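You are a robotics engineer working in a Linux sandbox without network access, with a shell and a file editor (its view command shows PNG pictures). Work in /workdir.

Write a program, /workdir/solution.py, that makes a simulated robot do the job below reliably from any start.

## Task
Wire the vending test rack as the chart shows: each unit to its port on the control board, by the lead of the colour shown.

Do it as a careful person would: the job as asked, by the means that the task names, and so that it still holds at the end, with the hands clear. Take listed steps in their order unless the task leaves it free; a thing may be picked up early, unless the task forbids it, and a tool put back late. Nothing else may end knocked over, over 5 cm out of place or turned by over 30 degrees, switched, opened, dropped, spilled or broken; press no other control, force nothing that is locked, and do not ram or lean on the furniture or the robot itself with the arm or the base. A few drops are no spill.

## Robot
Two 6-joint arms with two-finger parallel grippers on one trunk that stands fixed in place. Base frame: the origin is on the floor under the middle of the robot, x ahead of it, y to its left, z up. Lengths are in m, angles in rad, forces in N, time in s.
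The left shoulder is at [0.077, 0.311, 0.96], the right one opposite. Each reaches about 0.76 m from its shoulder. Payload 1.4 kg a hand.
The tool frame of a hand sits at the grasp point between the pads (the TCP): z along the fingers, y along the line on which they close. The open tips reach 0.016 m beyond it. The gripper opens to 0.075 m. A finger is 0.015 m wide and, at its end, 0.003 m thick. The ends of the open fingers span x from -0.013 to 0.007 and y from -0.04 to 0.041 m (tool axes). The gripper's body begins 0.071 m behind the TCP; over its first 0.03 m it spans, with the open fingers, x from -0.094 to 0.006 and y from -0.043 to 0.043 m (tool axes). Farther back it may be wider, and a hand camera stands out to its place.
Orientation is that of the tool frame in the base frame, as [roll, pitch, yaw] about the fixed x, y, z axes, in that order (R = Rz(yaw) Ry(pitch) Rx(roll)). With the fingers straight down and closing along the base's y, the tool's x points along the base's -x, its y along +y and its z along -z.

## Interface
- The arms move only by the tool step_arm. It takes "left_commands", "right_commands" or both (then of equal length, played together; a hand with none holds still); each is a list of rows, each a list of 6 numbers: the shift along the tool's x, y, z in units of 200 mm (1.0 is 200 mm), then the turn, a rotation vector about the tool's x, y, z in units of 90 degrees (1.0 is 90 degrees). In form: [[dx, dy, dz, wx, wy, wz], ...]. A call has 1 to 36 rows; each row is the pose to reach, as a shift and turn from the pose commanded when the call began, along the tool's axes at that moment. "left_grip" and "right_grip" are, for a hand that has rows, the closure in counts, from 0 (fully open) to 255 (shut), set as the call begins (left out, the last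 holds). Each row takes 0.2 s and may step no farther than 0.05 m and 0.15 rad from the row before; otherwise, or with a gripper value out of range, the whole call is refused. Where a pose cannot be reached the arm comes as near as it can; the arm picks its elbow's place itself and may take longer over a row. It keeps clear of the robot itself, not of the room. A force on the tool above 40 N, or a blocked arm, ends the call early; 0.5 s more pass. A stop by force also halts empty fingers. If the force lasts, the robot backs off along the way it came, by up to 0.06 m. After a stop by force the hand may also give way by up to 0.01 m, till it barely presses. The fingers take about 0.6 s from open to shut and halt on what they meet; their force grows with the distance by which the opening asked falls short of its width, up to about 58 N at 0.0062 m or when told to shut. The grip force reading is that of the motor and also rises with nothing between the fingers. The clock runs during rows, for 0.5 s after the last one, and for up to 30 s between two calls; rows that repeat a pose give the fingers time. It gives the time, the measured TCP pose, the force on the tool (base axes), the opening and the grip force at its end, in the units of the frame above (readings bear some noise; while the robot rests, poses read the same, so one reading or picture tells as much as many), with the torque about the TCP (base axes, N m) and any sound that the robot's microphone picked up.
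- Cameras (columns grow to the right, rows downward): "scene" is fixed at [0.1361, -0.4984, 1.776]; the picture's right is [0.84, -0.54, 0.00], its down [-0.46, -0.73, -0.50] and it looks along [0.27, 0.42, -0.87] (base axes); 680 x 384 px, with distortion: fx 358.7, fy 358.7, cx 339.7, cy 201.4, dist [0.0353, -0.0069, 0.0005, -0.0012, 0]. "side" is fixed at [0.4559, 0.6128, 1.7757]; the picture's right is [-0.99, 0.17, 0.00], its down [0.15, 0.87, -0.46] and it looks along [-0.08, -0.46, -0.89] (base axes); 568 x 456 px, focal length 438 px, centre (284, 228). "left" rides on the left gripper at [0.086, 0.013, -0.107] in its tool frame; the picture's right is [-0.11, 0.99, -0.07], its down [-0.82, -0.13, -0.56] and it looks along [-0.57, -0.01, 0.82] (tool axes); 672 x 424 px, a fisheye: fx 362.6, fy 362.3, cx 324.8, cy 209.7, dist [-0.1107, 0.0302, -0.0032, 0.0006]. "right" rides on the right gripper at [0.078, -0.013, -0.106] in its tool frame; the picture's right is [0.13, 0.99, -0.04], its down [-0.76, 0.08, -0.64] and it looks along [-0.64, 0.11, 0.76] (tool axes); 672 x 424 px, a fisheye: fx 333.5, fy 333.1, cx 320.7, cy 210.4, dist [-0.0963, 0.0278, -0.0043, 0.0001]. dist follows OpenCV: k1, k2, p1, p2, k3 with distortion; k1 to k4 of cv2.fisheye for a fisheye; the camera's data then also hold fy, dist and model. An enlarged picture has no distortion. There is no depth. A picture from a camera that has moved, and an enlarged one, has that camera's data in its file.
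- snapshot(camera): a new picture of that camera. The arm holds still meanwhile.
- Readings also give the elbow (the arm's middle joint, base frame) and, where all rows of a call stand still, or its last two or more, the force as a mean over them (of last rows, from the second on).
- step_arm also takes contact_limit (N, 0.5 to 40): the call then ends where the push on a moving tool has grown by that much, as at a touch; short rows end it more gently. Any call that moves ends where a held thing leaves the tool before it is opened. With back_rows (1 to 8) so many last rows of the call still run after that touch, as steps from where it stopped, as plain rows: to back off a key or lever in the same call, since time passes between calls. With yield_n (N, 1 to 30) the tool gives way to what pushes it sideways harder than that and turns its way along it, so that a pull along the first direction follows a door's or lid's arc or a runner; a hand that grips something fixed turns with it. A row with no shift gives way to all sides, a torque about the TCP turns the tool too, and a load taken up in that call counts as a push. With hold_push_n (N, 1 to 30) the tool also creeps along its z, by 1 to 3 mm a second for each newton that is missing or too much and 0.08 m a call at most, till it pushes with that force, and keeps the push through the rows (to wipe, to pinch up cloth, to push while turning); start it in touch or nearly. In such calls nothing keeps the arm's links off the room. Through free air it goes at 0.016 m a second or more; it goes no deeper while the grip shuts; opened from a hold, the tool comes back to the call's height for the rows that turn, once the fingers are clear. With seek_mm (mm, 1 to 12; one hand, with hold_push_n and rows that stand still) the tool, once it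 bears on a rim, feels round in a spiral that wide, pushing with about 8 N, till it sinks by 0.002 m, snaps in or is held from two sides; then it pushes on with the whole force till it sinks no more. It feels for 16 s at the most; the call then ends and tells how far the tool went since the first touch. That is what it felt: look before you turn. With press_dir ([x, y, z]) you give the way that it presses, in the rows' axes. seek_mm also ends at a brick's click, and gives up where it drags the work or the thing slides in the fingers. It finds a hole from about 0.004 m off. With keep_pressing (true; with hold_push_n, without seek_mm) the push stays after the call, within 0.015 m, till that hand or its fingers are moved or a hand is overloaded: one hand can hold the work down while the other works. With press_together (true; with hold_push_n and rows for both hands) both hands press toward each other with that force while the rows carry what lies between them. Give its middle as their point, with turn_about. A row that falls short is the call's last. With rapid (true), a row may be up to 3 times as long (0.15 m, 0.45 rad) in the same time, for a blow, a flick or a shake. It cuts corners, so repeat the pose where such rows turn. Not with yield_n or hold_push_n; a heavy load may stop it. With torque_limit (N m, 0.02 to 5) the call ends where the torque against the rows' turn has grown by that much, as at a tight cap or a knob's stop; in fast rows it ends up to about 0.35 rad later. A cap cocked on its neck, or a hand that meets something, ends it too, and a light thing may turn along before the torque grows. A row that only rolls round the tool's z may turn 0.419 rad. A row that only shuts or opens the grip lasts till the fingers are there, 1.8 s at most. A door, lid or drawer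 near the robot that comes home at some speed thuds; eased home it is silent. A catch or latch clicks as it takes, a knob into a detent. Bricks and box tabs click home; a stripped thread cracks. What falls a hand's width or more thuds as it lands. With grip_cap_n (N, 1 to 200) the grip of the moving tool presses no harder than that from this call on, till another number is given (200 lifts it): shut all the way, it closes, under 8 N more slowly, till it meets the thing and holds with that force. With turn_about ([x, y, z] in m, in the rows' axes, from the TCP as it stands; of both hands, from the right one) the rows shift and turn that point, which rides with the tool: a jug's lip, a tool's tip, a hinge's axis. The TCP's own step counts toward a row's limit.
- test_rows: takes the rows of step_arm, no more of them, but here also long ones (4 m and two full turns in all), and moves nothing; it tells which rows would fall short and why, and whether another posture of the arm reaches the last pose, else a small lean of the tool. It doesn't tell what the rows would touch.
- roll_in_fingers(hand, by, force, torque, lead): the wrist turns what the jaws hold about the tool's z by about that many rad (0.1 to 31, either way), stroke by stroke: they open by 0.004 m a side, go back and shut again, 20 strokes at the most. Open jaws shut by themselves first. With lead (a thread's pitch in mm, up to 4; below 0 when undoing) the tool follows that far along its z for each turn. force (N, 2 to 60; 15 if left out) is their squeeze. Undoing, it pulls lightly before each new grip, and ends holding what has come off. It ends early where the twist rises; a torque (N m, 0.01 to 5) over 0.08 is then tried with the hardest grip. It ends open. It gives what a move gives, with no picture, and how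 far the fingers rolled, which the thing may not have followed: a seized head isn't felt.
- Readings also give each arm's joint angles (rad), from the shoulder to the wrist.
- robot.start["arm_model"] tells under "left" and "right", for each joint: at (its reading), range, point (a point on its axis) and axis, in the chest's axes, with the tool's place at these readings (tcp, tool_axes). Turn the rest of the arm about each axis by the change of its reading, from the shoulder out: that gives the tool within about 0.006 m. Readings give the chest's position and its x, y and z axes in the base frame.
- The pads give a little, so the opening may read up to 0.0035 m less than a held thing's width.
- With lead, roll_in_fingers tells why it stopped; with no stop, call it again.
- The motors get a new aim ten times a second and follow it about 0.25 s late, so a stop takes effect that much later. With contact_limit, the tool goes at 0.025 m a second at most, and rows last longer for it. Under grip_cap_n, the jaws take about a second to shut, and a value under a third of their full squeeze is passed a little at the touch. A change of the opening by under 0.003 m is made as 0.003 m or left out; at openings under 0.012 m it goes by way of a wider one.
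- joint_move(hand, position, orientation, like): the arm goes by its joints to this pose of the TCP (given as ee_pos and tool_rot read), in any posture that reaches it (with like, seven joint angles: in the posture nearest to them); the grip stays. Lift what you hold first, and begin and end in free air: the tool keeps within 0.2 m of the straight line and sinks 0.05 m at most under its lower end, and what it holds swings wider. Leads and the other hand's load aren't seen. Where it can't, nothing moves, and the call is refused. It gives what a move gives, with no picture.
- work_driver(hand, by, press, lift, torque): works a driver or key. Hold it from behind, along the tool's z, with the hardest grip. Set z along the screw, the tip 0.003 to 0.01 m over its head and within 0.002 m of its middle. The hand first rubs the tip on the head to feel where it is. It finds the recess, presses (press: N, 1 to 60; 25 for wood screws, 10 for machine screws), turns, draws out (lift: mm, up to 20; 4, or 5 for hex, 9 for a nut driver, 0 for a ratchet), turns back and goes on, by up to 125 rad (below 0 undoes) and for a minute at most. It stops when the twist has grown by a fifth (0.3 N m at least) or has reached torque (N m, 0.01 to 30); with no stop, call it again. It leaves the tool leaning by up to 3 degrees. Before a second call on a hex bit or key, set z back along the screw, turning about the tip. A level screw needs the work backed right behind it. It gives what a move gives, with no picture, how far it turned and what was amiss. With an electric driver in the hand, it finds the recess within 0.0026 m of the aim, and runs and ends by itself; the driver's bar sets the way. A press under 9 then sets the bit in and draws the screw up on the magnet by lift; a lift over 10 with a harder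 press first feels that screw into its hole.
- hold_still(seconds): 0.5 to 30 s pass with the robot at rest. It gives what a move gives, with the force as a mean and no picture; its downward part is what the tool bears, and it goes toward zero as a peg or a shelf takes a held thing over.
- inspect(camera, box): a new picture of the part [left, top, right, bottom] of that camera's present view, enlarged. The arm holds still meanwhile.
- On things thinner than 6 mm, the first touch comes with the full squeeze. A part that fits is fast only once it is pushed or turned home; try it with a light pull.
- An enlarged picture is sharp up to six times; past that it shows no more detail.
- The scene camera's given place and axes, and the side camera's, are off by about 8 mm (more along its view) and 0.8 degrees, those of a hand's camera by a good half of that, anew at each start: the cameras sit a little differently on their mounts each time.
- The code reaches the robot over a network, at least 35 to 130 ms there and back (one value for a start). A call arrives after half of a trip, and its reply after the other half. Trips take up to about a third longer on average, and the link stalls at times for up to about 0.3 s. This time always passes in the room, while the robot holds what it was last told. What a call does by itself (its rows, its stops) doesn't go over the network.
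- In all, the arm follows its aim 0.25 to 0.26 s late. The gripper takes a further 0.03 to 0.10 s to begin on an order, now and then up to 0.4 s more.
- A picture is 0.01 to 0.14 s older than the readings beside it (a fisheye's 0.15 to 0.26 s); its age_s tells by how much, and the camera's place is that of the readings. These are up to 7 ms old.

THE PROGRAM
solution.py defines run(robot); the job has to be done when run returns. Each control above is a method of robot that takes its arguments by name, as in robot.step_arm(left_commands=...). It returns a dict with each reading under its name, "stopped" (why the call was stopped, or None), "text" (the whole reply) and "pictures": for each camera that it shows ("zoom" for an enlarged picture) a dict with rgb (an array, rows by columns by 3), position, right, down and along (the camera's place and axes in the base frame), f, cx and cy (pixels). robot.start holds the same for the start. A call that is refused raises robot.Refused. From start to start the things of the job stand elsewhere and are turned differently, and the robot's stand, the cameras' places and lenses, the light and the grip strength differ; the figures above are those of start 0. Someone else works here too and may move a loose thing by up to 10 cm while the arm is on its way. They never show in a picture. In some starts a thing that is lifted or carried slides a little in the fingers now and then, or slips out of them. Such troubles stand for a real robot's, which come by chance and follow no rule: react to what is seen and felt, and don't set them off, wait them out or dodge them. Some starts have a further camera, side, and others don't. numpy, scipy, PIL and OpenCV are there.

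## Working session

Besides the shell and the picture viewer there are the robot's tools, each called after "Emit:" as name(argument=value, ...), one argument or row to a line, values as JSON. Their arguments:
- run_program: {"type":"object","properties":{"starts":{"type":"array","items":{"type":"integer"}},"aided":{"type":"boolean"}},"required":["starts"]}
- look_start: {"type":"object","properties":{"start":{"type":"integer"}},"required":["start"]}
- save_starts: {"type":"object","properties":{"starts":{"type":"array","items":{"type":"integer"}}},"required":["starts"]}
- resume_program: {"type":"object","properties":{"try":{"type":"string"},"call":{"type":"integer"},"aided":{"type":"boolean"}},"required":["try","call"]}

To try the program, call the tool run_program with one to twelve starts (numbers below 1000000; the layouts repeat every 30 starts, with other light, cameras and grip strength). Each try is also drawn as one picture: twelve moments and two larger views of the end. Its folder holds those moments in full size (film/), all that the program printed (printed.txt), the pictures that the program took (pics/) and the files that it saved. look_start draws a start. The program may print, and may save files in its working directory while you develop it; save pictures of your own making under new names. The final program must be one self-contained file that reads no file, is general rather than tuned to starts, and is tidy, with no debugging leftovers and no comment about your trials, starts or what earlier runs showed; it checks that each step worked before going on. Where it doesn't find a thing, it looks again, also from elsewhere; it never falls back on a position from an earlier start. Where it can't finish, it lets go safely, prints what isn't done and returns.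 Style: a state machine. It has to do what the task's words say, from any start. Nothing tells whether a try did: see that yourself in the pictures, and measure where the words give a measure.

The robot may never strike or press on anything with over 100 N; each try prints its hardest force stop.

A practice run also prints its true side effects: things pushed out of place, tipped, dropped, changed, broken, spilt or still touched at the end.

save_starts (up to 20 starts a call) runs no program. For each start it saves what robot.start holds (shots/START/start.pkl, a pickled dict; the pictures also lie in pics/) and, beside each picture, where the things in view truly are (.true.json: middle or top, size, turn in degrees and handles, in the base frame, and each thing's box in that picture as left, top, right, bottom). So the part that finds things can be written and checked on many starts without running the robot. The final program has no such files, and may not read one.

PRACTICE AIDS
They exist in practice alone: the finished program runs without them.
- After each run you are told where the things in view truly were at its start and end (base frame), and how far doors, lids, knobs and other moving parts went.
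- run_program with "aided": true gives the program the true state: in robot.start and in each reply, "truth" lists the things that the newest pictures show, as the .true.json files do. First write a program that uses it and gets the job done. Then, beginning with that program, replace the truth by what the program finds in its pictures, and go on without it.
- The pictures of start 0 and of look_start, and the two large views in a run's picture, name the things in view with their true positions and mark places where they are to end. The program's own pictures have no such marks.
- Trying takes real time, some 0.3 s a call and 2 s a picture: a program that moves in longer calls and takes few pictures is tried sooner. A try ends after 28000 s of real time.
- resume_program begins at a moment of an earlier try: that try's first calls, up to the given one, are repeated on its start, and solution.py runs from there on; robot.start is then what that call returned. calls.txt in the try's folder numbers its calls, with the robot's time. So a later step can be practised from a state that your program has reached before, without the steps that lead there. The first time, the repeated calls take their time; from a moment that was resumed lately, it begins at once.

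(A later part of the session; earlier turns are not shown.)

Emit:
run_program(
  starts=[0,1,2,4,6,8,9,11,12,14,15,22],
  aided=true,
)

```text
start 0: the program ran to its end; ended at 44 s after 38 calls; force stops 0; side effects: none; picture: runs/009_start0/film.png
truly, at the start (base frame, m): yellow lead middle [0.387, 0.415, 0.741]; yellow plug middle [0.453, 0.5, 0.745], turned -57.0 degrees; yellow plug middle [0.491, 0.442, 0.745], turned -57.0 degrees; blue lead middle [0.314, 0.175, 0.741]; blue plug middle [0.396, 0.21, 0.745], turned -90.0 degrees; blue plug middle [0.395, 0.14, 0.745], turned -90.0 degrees; green lead middle [0.325, -0.036, 0.741]; green plug middle [0.404, 0.004, 0.745], turned -86.0 degrees; green plug middle [0.409, -0.066, 0.745], turned -86.0 degrees; white lead middle [0.61, -0.132, 0.74]; white plug middle [0.723, -0.141, 0.745], turned -113.0 degrees; white plug middle [0.696, -0.205, 0.745], turned -113.0 degrees; red lead middle [0.594, -0.445, 0.738]; red plug middle [0.688, -0.37, 0.745], turned -68.0 degrees; red plug middle [0.715, -0.435, 0.745], turned -68.0 degrees
truly, at the end (base frame, m): yellow lead middle [0.387, 0.415, 0.741]; yellow plug middle [0.453, 0.5, 0.745], turned -57.0 degrees; yellow plug middle [0.491, 0.442, 0.745], turned -57.0 degrees; blue lead middle [0.314, 0.175, 0.741]; blue plug middle [0.396, 0.21, 0.745], turned -90.0 degrees; blue plug middle [0.395, 0.14, 0.745], turned -90.0 degrees; green lead middle [0.325, -0.036, 0.741]; green plug middle [0.404, 0.004, 0.745], turned -86.0 degrees; green plug middle [0.409, -0.066, 0.745], turned -86.0 degrees; white lead middle [0.61, -0.132, 0.74]; white plug middle [0.723, -0.141, 0.745], turned -113.0 degrees; white plug middle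 [0.696, -0.205, 0.745], turned -113.0 degrees; red lead middle [0.594, -0.445, 0.738]; red plug middle [0.688, -0.37, 0.745], turned -68.0 degrees; red plug middle [0.715, -0.435, 0.745], turned -68.0 degrees

start 1: the program ran to its end; ended at 46 s after 38 calls; force stops 0; side effects: none; picture: runs/009_start1/film.png
truly, at the start (base frame, m): yellow lead middle [0.605, 0.386, 0.741]; yellow plug middle [0.684, 0.422, 0.745], turned -64.0 degrees; yellow plug middle [0.714, 0.359, 0.745], turned -64.0 degrees; blue lead middle [0.413, 0.141, 0.741]; blue plug middle [0.488, 0.188, 0.745], turned -82.0 degrees; blue plug middle [0.498, 0.118, 0.745], turned -82.0 degrees; green lead middle [0.427, -0.077, 0.741]; green plug middle [0.505, -0.036, 0.745], turned -85.0 degrees; green plug middle [0.511, -0.105, 0.745], turned -85.0 degrees; white lead middle [0.681, -0.253, 0.741]; white plug middle [0.785, -0.208, 0.745], turned -85.0 degrees; white plug middle [0.791, -0.278, 0.745], turned -85.0 degrees; red lead middle [0.76, -0.512, 0.731]; red plug middle [0.835, -0.422, 0.745], turned -55.0 degrees; red plug middle [0.876, -0.479, 0.745], turned -55.0 degrees
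truly, at the end (base frame, m): yellow lead middle [0.605, 0.386, 0.741]; yellow plug middle [0.684, 0.422, 0.745], turned -64.0 degrees; yellow plug middle [0.714, 0.359, 0.745], turned -64.0 degrees; blue lead middle [0.413, 0.141, 0.741]; blue plug middle [0.488, 0.188, 0.745], turned -82.0 degrees; blue plug middle [0.498, 0.118, 0.745], turned -82.0 degrees; green lead middle [0.427, -0.077, 0.741]; green plug middle [0.505, -0.036, 0.745], turned -85.0 degrees; green plug middle [0.511, -0.105, 0.745], turned -85.0 degrees; white lead middle [0.681, -0.253, 0.741]; white plug middle [0.785, -0.208, 0.745], turned -85.0 degrees; white plug middle [0.791, -0.278, 0.745], turned -85.0 degrees; red lead middle [0.76, -0.512, 0.731]; red plug middle [0.835, -0.422, 0.745], turned -55.0 degrees; red plug middle [0.876, -0.479, 0.745], turned -55.0 degrees

start 2: the program ran to its end; ended at 45 s after 38 calls; force stops 0; side effects: none; picture: runs/009_start2/film.png
truly, at the start (base frame, m): yellow lead middle [0.662, 0.443, 0.745]; yellow plug middle [0.769, 0.444, 0.749], turned -108.0 degrees; yellow plug middle [0.748, 0.378, 0.749], turned -108.0 degrees; blue lead middle [0.364, 0.169, 0.745]; blue plug middle [0.449, 0.193, 0.749], turned -98.0 degrees; blue plug middle [0.439, 0.124, 0.749], turned -98.0 degrees; green lead middle [0.344, -0.091, 0.745]; green plug middle [0.427, -0.059, 0.749], turned -92.0 degrees; green plug middle [0.424, -0.129, 0.749], turned -92.0 degrees; white lead middle [0.461, -0.336, 0.746]; white plug middle [0.574, -0.296, 0.749], turned -81.0 degrees; white plug middle [0.561, -0.344, 0.75], turned -73.0 degrees; red lead middle [0.504, -0.411, 0.747]; red plug middle [0.621, -0.417, 0.749], turned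 -106.0 degrees; red plug middle [0.61, -0.465, 0.749], turned -106.0 degrees
truly, at the end (base frame, m): yellow lead middle [0.662, 0.443, 0.745]; yellow plug middle [0.769, 0.444, 0.749], turned -108.0 degrees; yellow plug middle [0.748, 0.378, 0.749], turned -108.0 degrees; blue lead middle [0.364, 0.169, 0.745]; blue plug middle [0.449, 0.193, 0.749], turned -98.0 degrees; blue plug middle [0.439, 0.124, 0.749], turned -98.0 degrees; green lead middle [0.344, -0.091, 0.745]; green plug middle [0.427, -0.059, 0.749], turned -92.0 degrees; green plug middle [0.424, -0.129, 0.749], turned -92.0 degrees; white lead middle [0.461, -0.336, 0.746]; white plug middle [0.574, -0.296, 0.749], turned -81.0 degrees; white plug middle [0.561, -0.344, 0.75], turned -73.0 degrees; red lead middle [0.504, -0.411, 0.747]; red plug middle [0.621, -0.417, 0.749], turned -106.0 degrees; red plug middle [0.61, -0.465, 0.749], turned -106.0 degrees

start 4: the program ran to its end; ended at 45 s after 38 calls; force stops 0; side effects: none; picture: runs/009_start4/film.png
truly, at the start (base frame, m): yellow lead middle [0.644, 0.364, 0.736]; yellow plug middle [0.734, 0.343, 0.74], turned -105.0 degrees; yellow plug middle [0.716, 0.276, 0.74], turned -105.0 degrees; blue lead middle [0.382, 0.082, 0.736]; blue plug middle [0.47, 0.088, 0.74], turned -109.0 degrees; blue plug middle [0.447, 0.022, 0.74], turned -109.0 degrees; green lead middle [0.373, -0.069, 0.736]; green plug middle [0.461, -0.063, 0.74], turned -109.0 degrees; green plug middle [0.438, -0.129, 0.74], turned -109.0 degrees; white lead middle [0.582, -0.348, 0.736]; white plug middle [0.677, -0.286, 0.74], turned -75.0 degrees; white plug middle [0.695, -0.354, 0.74], turned -75.0 degrees; red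 lead middle [0.581, -0.497, 0.736]; red plug middle [0.697, -0.465, 0.74], turned -92.0 degrees; red plug middle [0.695, -0.535, 0.74], turned -92.0 degrees
truly, at the end (base frame, m): yellow lead middle [0.644, 0.364, 0.736]; yellow plug middle [0.734, 0.343, 0.74], turned -105.0 degrees; yellow plug middle [0.716, 0.276, 0.74], turned -105.0 degrees; blue lead middle [0.382, 0.082, 0.736]; blue plug middle [0.47, 0.088, 0.74], turned -109.0 degrees; blue plug middle [0.447, 0.022, 0.74], turned -109.0 degrees; green lead middle [0.373, -0.069, 0.736]; green plug middle [0.461, -0.063, 0.74], turned -109.0 degrees; green plug middle [0.438, -0.129, 0.74], turned -109.0 degrees; white lead middle [0.582, -0.348, 0.736]; white plug middle [0.677, -0.286, 0.74], turned -75.0 degrees; white plug middle [0.695, -0.354, 0.74], turned -75.0 degrees; red lead middle [0.581, -0.497, 0.736]; red plug middle [0.697, -0.465, 0.74], turned -92.0 degrees; red plug middle [0.695, -0.535, 0.74], turned -92.0 degrees

start 6: the program ran to its end; ended at 48 s after 38 calls; force stops 0; side effects: none; picture: runs/009_start6/film.png
truly, at the start (base frame, m): yellow lead middle [0.66, 0.441, 0.737]; yellow plug middle [0.768, 0.442, 0.741], turned -109.0 degrees; yellow plug middle [0.745, 0.375, 0.741], turned -109.0 degrees; blue lead middle [0.393, 0.116, 0.737]; blue plug middle [0.471, 0.156, 0.741], turned -86.0 degrees; blue plug middle [0.476, 0.087, 0.741], turned -86.0 degrees; green lead middle [0.388, -0.105, 0.737]; green plug middle [0.472, -0.077, 0.741], turned -94.0 degrees; green plug middle [0.467, -0.147, 0.741], turned -94.0 degrees; white lead middle [0.563, -0.254, 0.737]; white plug middle [0.677, -0.256, 0.742], turned -109.0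 degrees; white plug middle [0.653, -0.323, 0.741], turned -109.0 degrees; red lead middle [0.577, -0.366, 0.737]; red plug middle [0.693, -0.399, 0.741], turned -123.0 degrees; red plug middle [0.656, -0.458, 0.741], turned -123.0 degrees
truly, at the end (base frame, m): yellow lead middle [0.66, 0.441, 0.737]; yellow plug middle [0.768, 0.442, 0.741], turned -109.0 degrees; yellow plug middle [0.745, 0.375, 0.741], turned -109.0 degrees; blue lead middle [0.393, 0.116, 0.737]; blue plug middle [0.471, 0.156, 0.741], turned -86.0 degrees; blue plug middle [0.476, 0.087, 0.741], turned -86.0 degrees; green lead middle [0.388, -0.105, 0.737]; green plug middle [0.472, -0.077, 0.741], turned -94.0 degrees; green plug middle [0.467, -0.147, 0.741], turned -94.0 degrees; white lead middle [0.563, -0.254, 0.737]; white plug middle [0.677, -0.256, 0.742], turned -109.0 degrees; white plug middle [0.653, -0.323, 0.741], turned -109.0 degrees; red lead middle [0.577, -0.366, 0.737]; red plug middle [0.693, -0.399, 0.741], turned -123.0 degrees; red plug middle [0.656, -0.458, 0.741], turned -123.0 degrees

start 8: the program ran to its end; ended at 45 s after 38 calls; force stops 0; side effects: none; picture: runs/009_start8/film.png
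truly, at the start (base frame, m): yellow lead middle [0.596, 0.333, 0.745]; yellow plug middle [0.704, 0.33, 0.749], turned -111.0 degrees; yellow plug middle [0.679, 0.264, 0.749], turned -111.0 degrees; blue lead middle [0.325, 0.113, 0.745]; blue plug middle [0.407, 0.146, 0.749], turned -91.0 degrees; blue plug middle [0.406, 0.076, 0.749], turned -91.0 degrees; green lead middle [0.327, -0.118, 0.745]; green plug middle [0.409, -0.084, 0.749], turned -91.0 degrees; green plug middle [0.408, -0.154, 0.749], turned -91.0 degrees; white lead middle [0.583, -0.266, 0.745]; white plug middle [0.689, -0.225, 0.749], turned -87.0 degrees; white plug middle [0.693, -0.295, 0.749], turned -87.0 degrees; red lead middle [0.545, -0.519, 0.742]; red plug middle [0.648, -0.456, 0.749], turned -75.0 degrees; red plug middle [0.666, -0.524, 0.749], turned -75.0 degrees; vending test rack middle [0.504, 0.02, 0.805], turned -91.0 degrees
truly, at the end (base frame, m): yellow lead middle [0.596, 0.333, 0.745]; yellow plug middle [0.704, 0.33, 0.749], turned -111.0 degrees; blue lead middle [0.325, 0.113, 0.745]; blue plug middle [0.407, 0.146, 0.749], turned -91.0 degrees; blue plug middle [0.406, 0.076, 0.749], turned -91.0 degrees; green lead middle [0.327, -0.118, 0.745]; green plug middle [0.409, -0.084, 0.749], turned -91.0 degrees; green plug middle [0.408, -0.154, 0.749], turned -91.0 degrees; white lead middle [0.583, -0.266, 0.745]; white plug middle [0.689, -0.225, 0.749], turned -87.0 degrees; white plug middle [0.693, -0.295, 0.749], turned -87.0 degrees; red lead middle [0.545, -0.519, 0.742]; red plug middle [0.648, -0.456, 0.749], turned -75.0 degrees; red plug middle [0.666, -0.524, 0.749], turned -75.0 degrees

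start 9: the program ran to its end; ended at 46 s after 38 calls; force stops 0; side effects: none; picture: runs/009_start9/film.png
truly, at the start (base frame, m): yellow lead middle [0.587, 0.338, 0.748]; yellow plug middle [0.693, 0.318, 0.752], turned -120.0 degrees; yellow plug middle [0.658, 0.257, 0.752], turned -120.0 degrees; blue lead middle [0.357, 0.109, 0.748]; blue plug middle [0.443, 0.129, 0.752], turned -100.0 degrees; blue plug middle [0.431, 0.06, 0.752], turned -100.0 degrees; green lead middle [0.343, -0.187, 0.748]; green plug middle [0.405, -0.124, 0.752], turned -68.0 degrees; green plug middle [0.431, -0.189, 0.752], turned -68.0 degrees; white lead middle [0.527, -0.396, 0.748]; white plug middle [0.635, -0.354, 0.752], turned -79.0 degrees; white plug middle [0.632, -0.409, 0.752], turned -82.0 degrees; red lead middle [0.534, -0.489, 0.748]; red plug middle [0.653, -0.487, 0.752], turned -101.0 degrees; red plug middle [0.637, -0.553, 0.752], turned -106.0 degrees
truly, at the end (base frame, m): yellow lead middle [0.587, 0.338, 0.748]; yellow plug middle [0.693, 0.318, 0.752], turned -120.0 degrees; yellow plug middle [0.658, 0.257, 0.752], turned -120.0 degrees; blue lead middle [0.357, 0.109, 0.748]; blue plug middle [0.443, 0.129, 0.752], turned -100.0 degrees; blue plug middle [0.431, 0.06, 0.752], turned -100.0 degrees; green lead middle [0.343, -0.187, 0.748]; green plug middle [0.405, -0.124, 0.752], turned -68.0 degrees; green plug middle [0.431, -0.189, 0.752], turned -68.0 degrees; white lead middle [0.527, -0.396, 0.748]; white plug middle [0.635, -0.354, 0.752], turned -79.0 degrees; white plug middle [0.632, -0.409, 0.752], turned -82.0 degrees; red lead middle [0.534, -0.489, 0.748]; red plug middle [0.653, -0.487, 0.752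], turned -101.0 degrees; red plug middle [0.637, -0.553, 0.752], turned -106.0 degrees

start 11: the program ran to its end; ended at 44 s after 38 calls; force stops 0; side effects: none; picture: runs/009_start11/film.png
truly, at the start (base frame, m): yellow lead middle [0.599, 0.347, 0.743]; yellow plug middle [0.68, 0.347, 0.748], turned -91.0 degrees; yellow plug middle [0.679, 0.277, 0.748], turned -91.0 degrees; blue lead middle [0.36, 0.035, 0.744]; blue plug middle [0.439, 0.074, 0.748], turned -87.0 degrees; blue plug middle [0.442, 0.004, 0.748], turned -87.0 degrees; green lead middle [0.356, -0.13, 0.744]; green plug middle [0.438, -0.097, 0.748], turned -91.0 degrees; green plug middle [0.436, -0.167, 0.748], turned -91.0 degrees; white lead middle [0.631, -0.279, 0.743]; white plug middle [0.745, -0.282, 0.748], turned -109.0 degrees; white plug middle [0.721, -0.348, 0.748], turned -110.0 degrees; red lead middle [0.614, -0.535, 0.742]; red plug middle [0.698, -0.449, 0.748], turned -61.0 degrees; red plug middle [0.732, -0.51, 0.748], turned -61.0 degrees; vending test rack middle [0.561, 0.005, 0.804], turned -95.0 degrees
truly, at the end (base frame, m): yellow lead middle [0.599, 0.347, 0.743]; yellow plug middle [0.68, 0.347, 0.748], turned -91.0 degrees; yellow plug middle [0.679, 0.277, 0.748], turned -91.0 degrees; blue lead middle [0.36, 0.035, 0.744]; blue plug middle [0.439, 0.074, 0.748], turned -87.0 degrees; blue plug middle [0.442, 0.004, 0.748], turned -87.0 degrees; green lead middle [0.356, -0.13, 0.744]; green plug middle [0.438, -0.097, 0.748], turned -91.0 degrees; green plug middle [0.436, -0.167, 0.748], turned -91.0 degrees; white lead middle [0.631, -0.279, 0.743]; white plug middle [0.745, -0.282, 0.748], turned -109.0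 degrees; white plug middle [0.721, -0.348, 0.748], turned -110.0 degrees; red lead middle [0.614, -0.535, 0.742]; red plug middle [0.698, -0.449, 0.748], turned -61.0 degrees; red plug middle [0.732, -0.51, 0.748], turned -61.0 degrees

start 12: the program ran to its end; ended at 43 s after 38 calls; force stops 0; side effects: none; picture: runs/009_start12/film.png
truly, at the start (base frame, m): yellow lead middle [0.462, 0.461, 0.739]; yellow plug middle [0.563, 0.499, 0.743], turned -89.0 degrees; yellow plug middle [0.565, 0.429, 0.743], turned -89.0 degrees; blue lead middle [0.304, 0.173, 0.739]; blue plug middle [0.38, 0.218, 0.743], turned -83.0 degrees; blue plug middle [0.389, 0.148, 0.743], turned -83.0 degrees; green lead middle [0.31, -0.045, 0.739]; green plug middle [0.389, -0.005, 0.743], turned -87.0 degrees; green plug middle [0.393, -0.075, 0.743], turned -87.0 degrees; white lead middle [0.561, -0.24, 0.739]; white plug middle [0.645, -0.157, 0.743], turned -99.0 degrees; white plug middle [0.634, -0.226, 0.743], turned -99.0 degrees; red lead middle [0.59, -0.416, 0.739]; red plug middle [0.699, -0.365, 0.743], turned -82.0 degrees; red plug middle [0.709, -0.434, 0.743], turned -82.0 degrees
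truly, at the end (base frame, m): yellow lead middle [0.462, 0.461, 0.739]; yellow plug middle [0.563, 0.499, 0.743], turned -89.0 degrees; yellow plug middle [0.565, 0.429, 0.743], turned -89.0 degrees; blue lead middle [0.304, 0.173, 0.739]; blue plug middle [0.38, 0.218, 0.743], turned -83.0 degrees; blue plug middle [0.389, 0.148, 0.743], turned -83.0 degrees; green lead middle [0.31, -0.045, 0.739]; green plug middle [0.389, -0.005, 0.743], turned -87.0 degrees; green plug middle [0.393, -0.075, 0.743], turned -87.0 degrees; white lead middle [0.561, -0.24, 0.739]; white plug middle [0.645, -0.157, 0.743], turned -99.0 degrees; white plug middle [0.634, -0.226, 0.743], turned -99.0 degrees; red lead middle [0.59, -0.416, 0.739]; red plug middle [0.699, -0.365, 0.743], turned -82.0 degrees; red plug middle [0.709, -0.434, 0.743], turned -82.0 degrees

start 14: the program ran to its end; ended at 45 s after 38 calls; force stops 0; side effects: none; picture: runs/009_start14/film.png
truly, at the start (base frame, m): yellow lead middle [0.502, 0.372, 0.745]; yellow plug middle [0.577, 0.45, 0.749], turned -62.0 degrees; yellow plug middle [0.609, 0.388, 0.749], turned -62.0 degrees; blue lead middle [0.328, 0.125, 0.744]; blue plug middle [0.408, 0.161, 0.749], turned -89.0 degrees; blue plug middle [0.409, 0.091, 0.749], turned -89.0 degrees; green lead middle [0.329, -0.066, 0.744]; green plug middle [0.409, -0.027, 0.749], turned -87.0 degrees; green plug middle [0.412, -0.097, 0.749], turned -87.0 degrees; white lead middle [0.618, -0.308, 0.744]; white plug middle [0.731, -0.302, 0.749], turned -105.0 degrees; white plug middle [0.713, -0.369, 0.749], turned -105.0 degrees; red lead middle [0.556, -0.517, 0.735]; red plug middle [0.65, -0.446, 0.748], turned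 -68.0 degrees; red plug middle [0.677, -0.51, 0.749], turned -68.0 degrees
truly, at the end (base frame, m): yellow lead middle [0.502, 0.372, 0.745]; yellow plug middle [0.577, 0.45, 0.749], turned -62.0 degrees; yellow plug middle [0.609, 0.388, 0.749], turned -62.0 degrees; blue lead middle [0.328, 0.125, 0.744]; blue plug middle [0.408, 0.161, 0.749], turned -89.0 degrees; blue plug middle [0.409, 0.091, 0.749], turned -89.0 degrees; green lead middle [0.329, -0.066, 0.744]; green plug middle [0.409, -0.027, 0.749], turned -87.0 degrees; green plug middle [0.412, -0.097, 0.749], turned -87.0 degrees; white lead middle [0.618, -0.308, 0.744]; white plug middle [0.731, -0.302, 0.749], turned -105.0 degrees; white plug middle [0.713, -0.369, 0.749], turned -105.0 degrees; red lead middle [0.556, -0.517, 0.735]; red plug middle [0.65, -0.446, 0.748], turned -68.0 degrees; red plug middle [0.677, -0.51, 0.749], turned -68.0 degrees

start 15: the program ran to its end; ended at 44 s after 38 calls; force stops 0; side effects: none; picture: runs/009_start15/film.png
truly, at the start (base frame, m): yellow lead middle [0.562, 0.346, 0.744]; yellow plug middle [0.628, 0.431, 0.749], turned -57.0 degrees; yellow plug middle [0.666, 0.373, 0.749], turned -57.0 degrees; blue lead middle [0.312, 0.168, 0.744]; blue plug middle [0.398, 0.189, 0.749], turned -100.0 degrees; blue plug middle [0.386, 0.12, 0.749], turned -100.0 degrees; green lead middle [0.331, -0.028, 0.744]; green plug middle [0.419, -0.023, 0.749], turned -110.0 degrees; green plug middle [0.396, -0.089, 0.749], turned -110.0 degrees; white lead middle [0.627, -0.281, 0.746]; white plug middle [0.739, -0.242, 0.749], turned -98.0 degrees; white plug middle [0.73, -0.312, 0.749], turned -98.0 degrees; red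 lead middle [0.594, -0.343, 0.744]; red plug middle [0.713, -0.364, 0.749], turned -117.0 degrees; red plug middle [0.682, -0.427, 0.749], turned -117.0 degrees
truly, at the end (base frame, m): yellow lead middle [0.562, 0.346, 0.744]; yellow plug middle [0.628, 0.431, 0.749], turned -57.0 degrees; yellow plug middle [0.666, 0.373, 0.749], turned -57.0 degrees; blue lead middle [0.312, 0.168, 0.744]; blue plug middle [0.398, 0.189, 0.749], turned -100.0 degrees; blue plug middle [0.386, 0.12, 0.749], turned -100.0 degrees; green lead middle [0.331, -0.028, 0.744]; green plug middle [0.419, -0.023, 0.749], turned -110.0 degrees; green plug middle [0.396, -0.089, 0.749], turned -110.0 degrees; white lead middle [0.627, -0.281, 0.746]; white plug middle [0.739, -0.242, 0.749], turned -98.0 degrees; white plug middle [0.73, -0.312, 0.749], turned -98.0 degrees; red lead middle [0.594, -0.343, 0.744]; red plug middle [0.713, -0.364, 0.749], turned -117.0 degrees; red plug middle [0.682, -0.427, 0.749], turned -117.0 degrees

start 22: the program ran to its end; ended at 44 s after 38 calls; force stops 0; side effects: none; picture: runs/009_start22/film.png
truly, at the start (base frame, m): yellow lead middle [0.624, 0.243, 0.744]; yellow plug middle [0.683, 0.241, 0.748], turned -68.0 degrees; yellow plug middle [0.71, 0.176, 0.748], turned -68.0 degrees; blue lead middle [0.358, 0.069, 0.744]; blue plug middle [0.445, 0.088, 0.748], turned -101.0 degrees; blue plug middle [0.432, 0.02, 0.748], turned -101.0 degrees; green lead middle [0.337, -0.135, 0.744]; green plug middle [0.422, -0.109, 0.748], turned -96.0 degrees; green plug middle [0.414, -0.179, 0.748], turned -96.0 degrees; white lead middle [0.523, -0.426, 0.744]; white plug middle [0.624, -0.367, 0.748],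 turned -93.0 degrees; white plug middle [0.62, -0.437, 0.748], turned -93.0 degrees; red lead middle [0.588, -0.512, 0.743]; red plug middle [0.708, -0.526, 0.748], turned -114.0 degrees; red plug middle [0.68, -0.59, 0.748], turned -114.0 degrees
truly, at the end (base frame, m): yellow lead middle [0.624, 0.243, 0.744]; yellow plug middle [0.683, 0.241, 0.748], turned -68.0 degrees; yellow plug middle [0.71, 0.176, 0.748], turned -68.0 degrees; blue lead middle [0.358, 0.069, 0.744]; blue plug middle [0.445, 0.088, 0.748], turned -101.0 degrees; blue plug middle [0.432, 0.02, 0.748], turned -101.0 degrees; green lead middle [0.337, -0.135, 0.744]; green plug middle [0.422, -0.109, 0.748], turned -96.0 degrees; green plug middle [0.414, -0.179, 0.748], turned -96.0 degrees; white lead middle [0.523, -0.426, 0.744]; white plug middle [0.624, -0.367, 0.748], turned -93.0 degrees; white plug middle [0.62, -0.437, 0.748], turned -93.0 degrees; red lead middle [0.588, -0.512, 0.743]; red plug middle [0.708, -0.526, 0.748], turned -114.0 degrees; red plug middle [0.68, -0.59, 0.748], turned -114.0 degrees
```

```bash
cd /workdir; tail -q runs/009*/out.txt
```

```text
left 5 True True [0.5 0.4 0.3 0.1 0.1 0.1] [-2.1  6.9  2. ] [449.3  71.7 742.7] rpy[0.  0.  2.8]
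right 5 True True [0.4 0.6 0.4 0.1 0.  0.2] [-9.1  1.2  5.2] [464.   70.8 741.2] rpy[-0.1 -0.   2.5]
left 5 True True [0.5 0.8 0.5 0.1 0.1 0.1] [-3.   6.6 -3.9] [565.3  49.9 744.7] rpy[-0.1  0.1  2. ]
right 5 True True [0.7 0.5 0.5 0.  0.1 0.1] [-0.3  5.6  2.3] [567.8  40.1 745.3] rpy[0.1 0.2 0.8]
left 5 True True [0.4 0.4 0.4 0.  0.1 0.1] [-2.5 -7.1  7.9] [503.7   9.5 747.6] rpy[-0.1  0.1 -5.3]
right 5 True True [0.4 0.5 0.8 0.  0.1 0.2] [-0.5  7.1  1.4] [503.2  11.9 747.7] rpy[-0.   0.1 -4.9]
left 5 True True [0.4 0.4 0.7 0.  0.1 0.1] [-4.9 -1.4 -0.5] [423.6  78.1 745.7] rpy[0.2 0.1 3.5]
right 5 True True [0.5 0.7 0.8 0.1 0.1 0.2] [-0.9  2.4  3.5] [464.3  80.8 740.6] rpy[0.4 0.2 4.3]
left 5 True True [0.7 0.5 0.8 0.1 0.3 0. ] [-1.9 -6.7  8. ] [471.7  18.4 745.1] rpy[-0.   0.1 -1.9]
right 5 True True [0.4 0.5 0.5 0.  0.1 0.1] [-4.4  1.9  2.3] [462.7  15.5 747.9] rpy[ 0.1  0.2 -2.1]
left 5 True True [0.3 0.5 0.5 0.  0.1 0. ] [ 5.3  1.3 -0.4] [452.2  55.8 753.2] rpy[0.1 0.1 7.2]
right 5 True True [0.9 0.7 1.  0.2 0.2 0.1] [-1.4  3.8 -4.3] [453.3  52.2 748.9] rpy[0.  0.2 7.8]
left 5 True True [0.7 0.3 0.6 0.1 0.2 0.1] [ 2.5  1.6 -4. ] [504.7  58.4 749. ] rpy[-0.   0.2 -3.8]
right 5 True True [0.4 0.4 0.5 0.1 0.1 0.1] [-5.  -1.9  4. ] [483.5  56.3 751.8] rpy[-0.   0.1 -3.7]
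left 5 True True [0.4 0.2 0.4 0.  0.1 0.1] [ 1.8 -0.5  4.2] [490.9 -69.2 746. ] rpy[-0.   0.1 -3.1]
right 5 True True [0.6 0.7 0.6 0.  0.1 0.2] [ 1.3 -1.5 -5.6] [482.9 -64.4 748.3] rpy[ 0.1  0.2 -2.1]
left 5 True True [0.5 0.8 0.5 0.1 0.1 0.1] [ 2.8  0.1 -9.8] [521.6  37.6 741.9] rpy[-0.   0.2 -5.4]
right 5 True True [0.6 0.3 0.3 0.  0.1 0.1] [-0.4  0.9  3.2] [522.6  29.  739. ] rpy[ 0.   0.2 -6.3]
left 5 True True [0.5 0.4 0.3 0.  0.1 0.1] [-1.1  2.2  3.1] [525.4  34.7 740.6] rpy[-0.   0.1 -0.5]
right 5 True True [0.7 0.4 0.5 0.  0.  0.1] [ 7.5  5.3 -3. ] [523.6  35.4 742.4] rpy[ 0.1  0.1 -0.3]
left 5 True True [0.3 0.3 0.4 0.1 0.  0.1] [-3.2 -2.9  8.1] [440.7  26.5 747.8] rpy[ 0.  -0.  -0.9]
right 5 True True [0.3 0.3 0.3 0.  0.1 0.1] [-10.2  -2.3   8.8] [459.6  24.4 744.5] rpy[ 0.   0.1 -0.7]
left 5 True True [0.5 0.7 0.9 0.1 0.3 0.1] [ 1.7  0.4 -3.6] [483.7   8.1 752.3] rpy[-0.   0.1 -1.4]
right 5 True True [0.5 0.6 0.3 0.  0.  0.1] [ 5.4 -0.3 -3.8] [479.2   8.4 752.6] rpy[ 0.   0.1 -1.1]
```

```bash
cd /workdir && ls dev tmp runs | head -100 && cat dev/p1_geom.py
```

```text
dev:
__pycache__
build.sh
core.py
harness.py
lib0.py
p1_geom.py
p2_rack.py
p4_arm.py
surv.py
v0.py

runs:
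003_start5
004_start5
005_start5
006_start0
007_start0
007_start1
007_start2
008_start2
008_start3
008_start4
009_start0
009_start1
009_start11
009_start12
009_start14
009_start15
009_start2
009_start22
009_start4
009_start6
009_start8
009_start9

tmp:
a.png
b.png
ba.pkl
ba.py
ba2.py
err.pkl
err.py
err2.py
lay.png
m.py
mont.py
scene0.png
scene10.png
scene20.png
t.py
tr.py
vm.py
"""Wires the vending test rack as its chart shows.

The hand cameras read the chart, locate the rack by its socket plates and fit a model to each plug, on the
table and in the fingers. A state machine then takes plug after plug to its socket and checks that it is home.
Poses are 4x4 matrices in the rack's frame: its origin is on the table under the middle of the front face, x goes
into the rack, y to the left and z up. Lengths are in m, angles in rad.
"""
import itertools

import cv2
import numpy as np
from scipy import ndimage
from scipy.optimize import least_squares, linear_sum_assignment
from scipy.spatial.transform import Rotation

DEG = np.pi / 180
UP = np.array([0.0, 0.0, 1.0])


# ---------------------------------------------------------------------------------------------- geometry

def pose(position=(0, 0, 0), rotation=None):
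    T = np.eye(4)
    T[:3, 3] = position
    if rotation is not None:
        T[:3, :3] = rotation
    return T


def rot(vector):
    return Rotation.from_rotvec(vector).as_matrix()


def rotvec(matrix):
    return Rotation.from_matrix(matrix).as_rotvec()


def inv(T):
    return pose(-T[:3, :3].T @ T[:3, 3], T[:3, :3].T)


def apply(T, points):
    return np.asarray(points) @ T[:3, :3].T + T[:3, 3]


def shifted(T, shift):
    return pose(T[:3, 3] + shift, T[:3, :3])


def nudged(T, step):
    """T shifted by step[:3] and turned by step[3:6], in its own axes."""
    return T @ pose(step[:3], rot(step[3:6]))


def difference(A, B):
    """The shift and the turn, in fixed axes, that lead from pose A to pose B."""
    return B[:3, 3] - A[:3, 3], rotvec(B[:3, :3] @ A[:3, :3].T)


def between(A, B, step, turn_step):
    """Evenly spaced poses from A (left out) to B."""
    shift, turn = difference(A, B)
    count = int(max(1, np.ceil(norm(shift) / step), np.ceil(norm(turn) / turn_step)))
    return [pose(A[:3, 3] + shift * k / count, rot(turn * k / count) @ A[:3, :3]) for k in range(1, count + 1)]


def norm(vectors):
    return np.linalg.norm(vectors, axis=-1)


def unit(vectors):
    return vectors / np.maximum(norm(vectors), 1e-12)[..., None]


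def wrap(angle):
    return (angle + np.pi) % (2 * np.pi) - np.pi


def heading_of(T):
    return np.arctan2(T[1, 0], T[0, 0])


def level(position, heading):
    return pose(position, rot(UP * heading))


def ramp(values, low, high):
    return np.clip((values - low) / (high - low), 0, 1)


def tool_axes(heading, lean, side=0.0):
    """Fingers down with the camera behind them, leant forward, tipped sideways and turned to a heading."""
    return rot(UP * heading) @ rot([side, 0, 0]) @ rot([0, -lean, 0]) @ np.diag([-1.0, 1.0, -1.0])


class View:
    """An undistorted picture and the pose of its camera (x right, y down, z along the view)."""

    def __init__(self, picture, camera):
        self.rgb = np.asarray(picture["rgb"], np.float32)
        self.f = float(picture["f"])
        self.centre = np.array([picture["cx"], picture["cy"]], float)
        self.camera = camera

    def project(self, points, frame=None):
        local = apply(inv(self.camera) if frame is None else inv(self.camera) @ frame, points)
        return local[..., :2] / np.maximum(local[..., 2:], 1e-4) * self.f + self.centre

    def rays(self, pixels):
        plane = (np.asarray(pixels) - self.centre) / self.f
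        return np.concatenate([plane, np.ones_like(plane[..., :1])], -1) @ self.camera[:3, :3].T

    def at_height(self, pixels, height):
        rays = self.rays(pixels)
        return self.camera[:3, 3] + rays * ((height - self.camera[2, 3]) / np.minimum(rays[..., 2:], -1e-3))

    def holds(self, pixels, margin=2):
        size = np.array(self.rgb.shape[1::-1])
        return ((pixels >= margin) & (pixels <= size - 1 - margin)).all(-1)


def sample(image, pixels):
    """Bilinear samples of an image at pixels of any leading shape."""
    flat = np.clip(pixels, -9, 9000).reshape(-1, 2).astype(np.float32)
    padded = np.concatenate([flat, np.zeros((-len(flat) % 512 or 512, 2), np.float32)]).reshape(-1, 512, 2)
    values = cv2.remap(image, padded, None, cv2.INTER_LINEAR, borderMode=cv2.BORDER_REPLICATE)
    return values.reshape((-1,) + image.shape[2:])[:len(flat)].reshape(pixels.shape[:-1] + image.shape[2:])


def find_steps(image, pixels, normals, reach, blur=1.0):
    """Where the image falls most steeply along each normal, within reach pixels: offsets and step heights."""
    pad = 3 * blur + 1
    offsets = np.arange(-reach - pad, reach + pad + 0.01, 0.5)
    profiles = sample(image, pixels[:, None] + offsets[:, None] * normals[:, None])
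    fall = -ndimage.gaussian_filter1d(profiles, 2 * blur, axis=1, order=1, mode="nearest") * 5 * np.hypot(blur, 1)
    nearness = np.where(np.abs(offsets) <= reach, 1 - 0.3 * (offsets / reach) ** 2, 0)
    peak = np.clip(np.argmax(fall * nearness, 1), 1, len(offsets) - 2)
    before, at, after = (fall[np.arange(len(pixels)), peak + k] for k in (-1, 0, 1))
    curve = np.minimum(before - 2 * at + after, -1e-9)
    is_peak = (at >= before) & (at >= after)
    return offsets[peak] + np.clip(0.25 * (before - after) / curve, -0.5, 0.5), at * is_peak


def robust_fit(residuals, priors, size, scale, rounds=6):
    """Gauss-Newton for a small step: residuals (in pixels) beyond scale fade out, priors always count."""
    step = np.zeros(size)
    base, held = residuals(step), priors(step)
    probes = np.eye(size) * 1e-5
    J = np.stack([residuals(probe) - base for probe in probes], 1) / 1e-5
    P = np.stack([priors(probe) - held for probe in probes], 1) / 1e-5
    for k in range(rounds):
        width = scale * max(1, 3 - k)
        weights = 1 / (1 + ((base + J @ step) / width) ** 2) ** 2 / scale ** 2
        step = -np.linalg.solve(J.T @ (J * weights[:, None]) + P.T @ P, J.T @ (weights * base) + P.T @ held)
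    return step, base + J @ step
```

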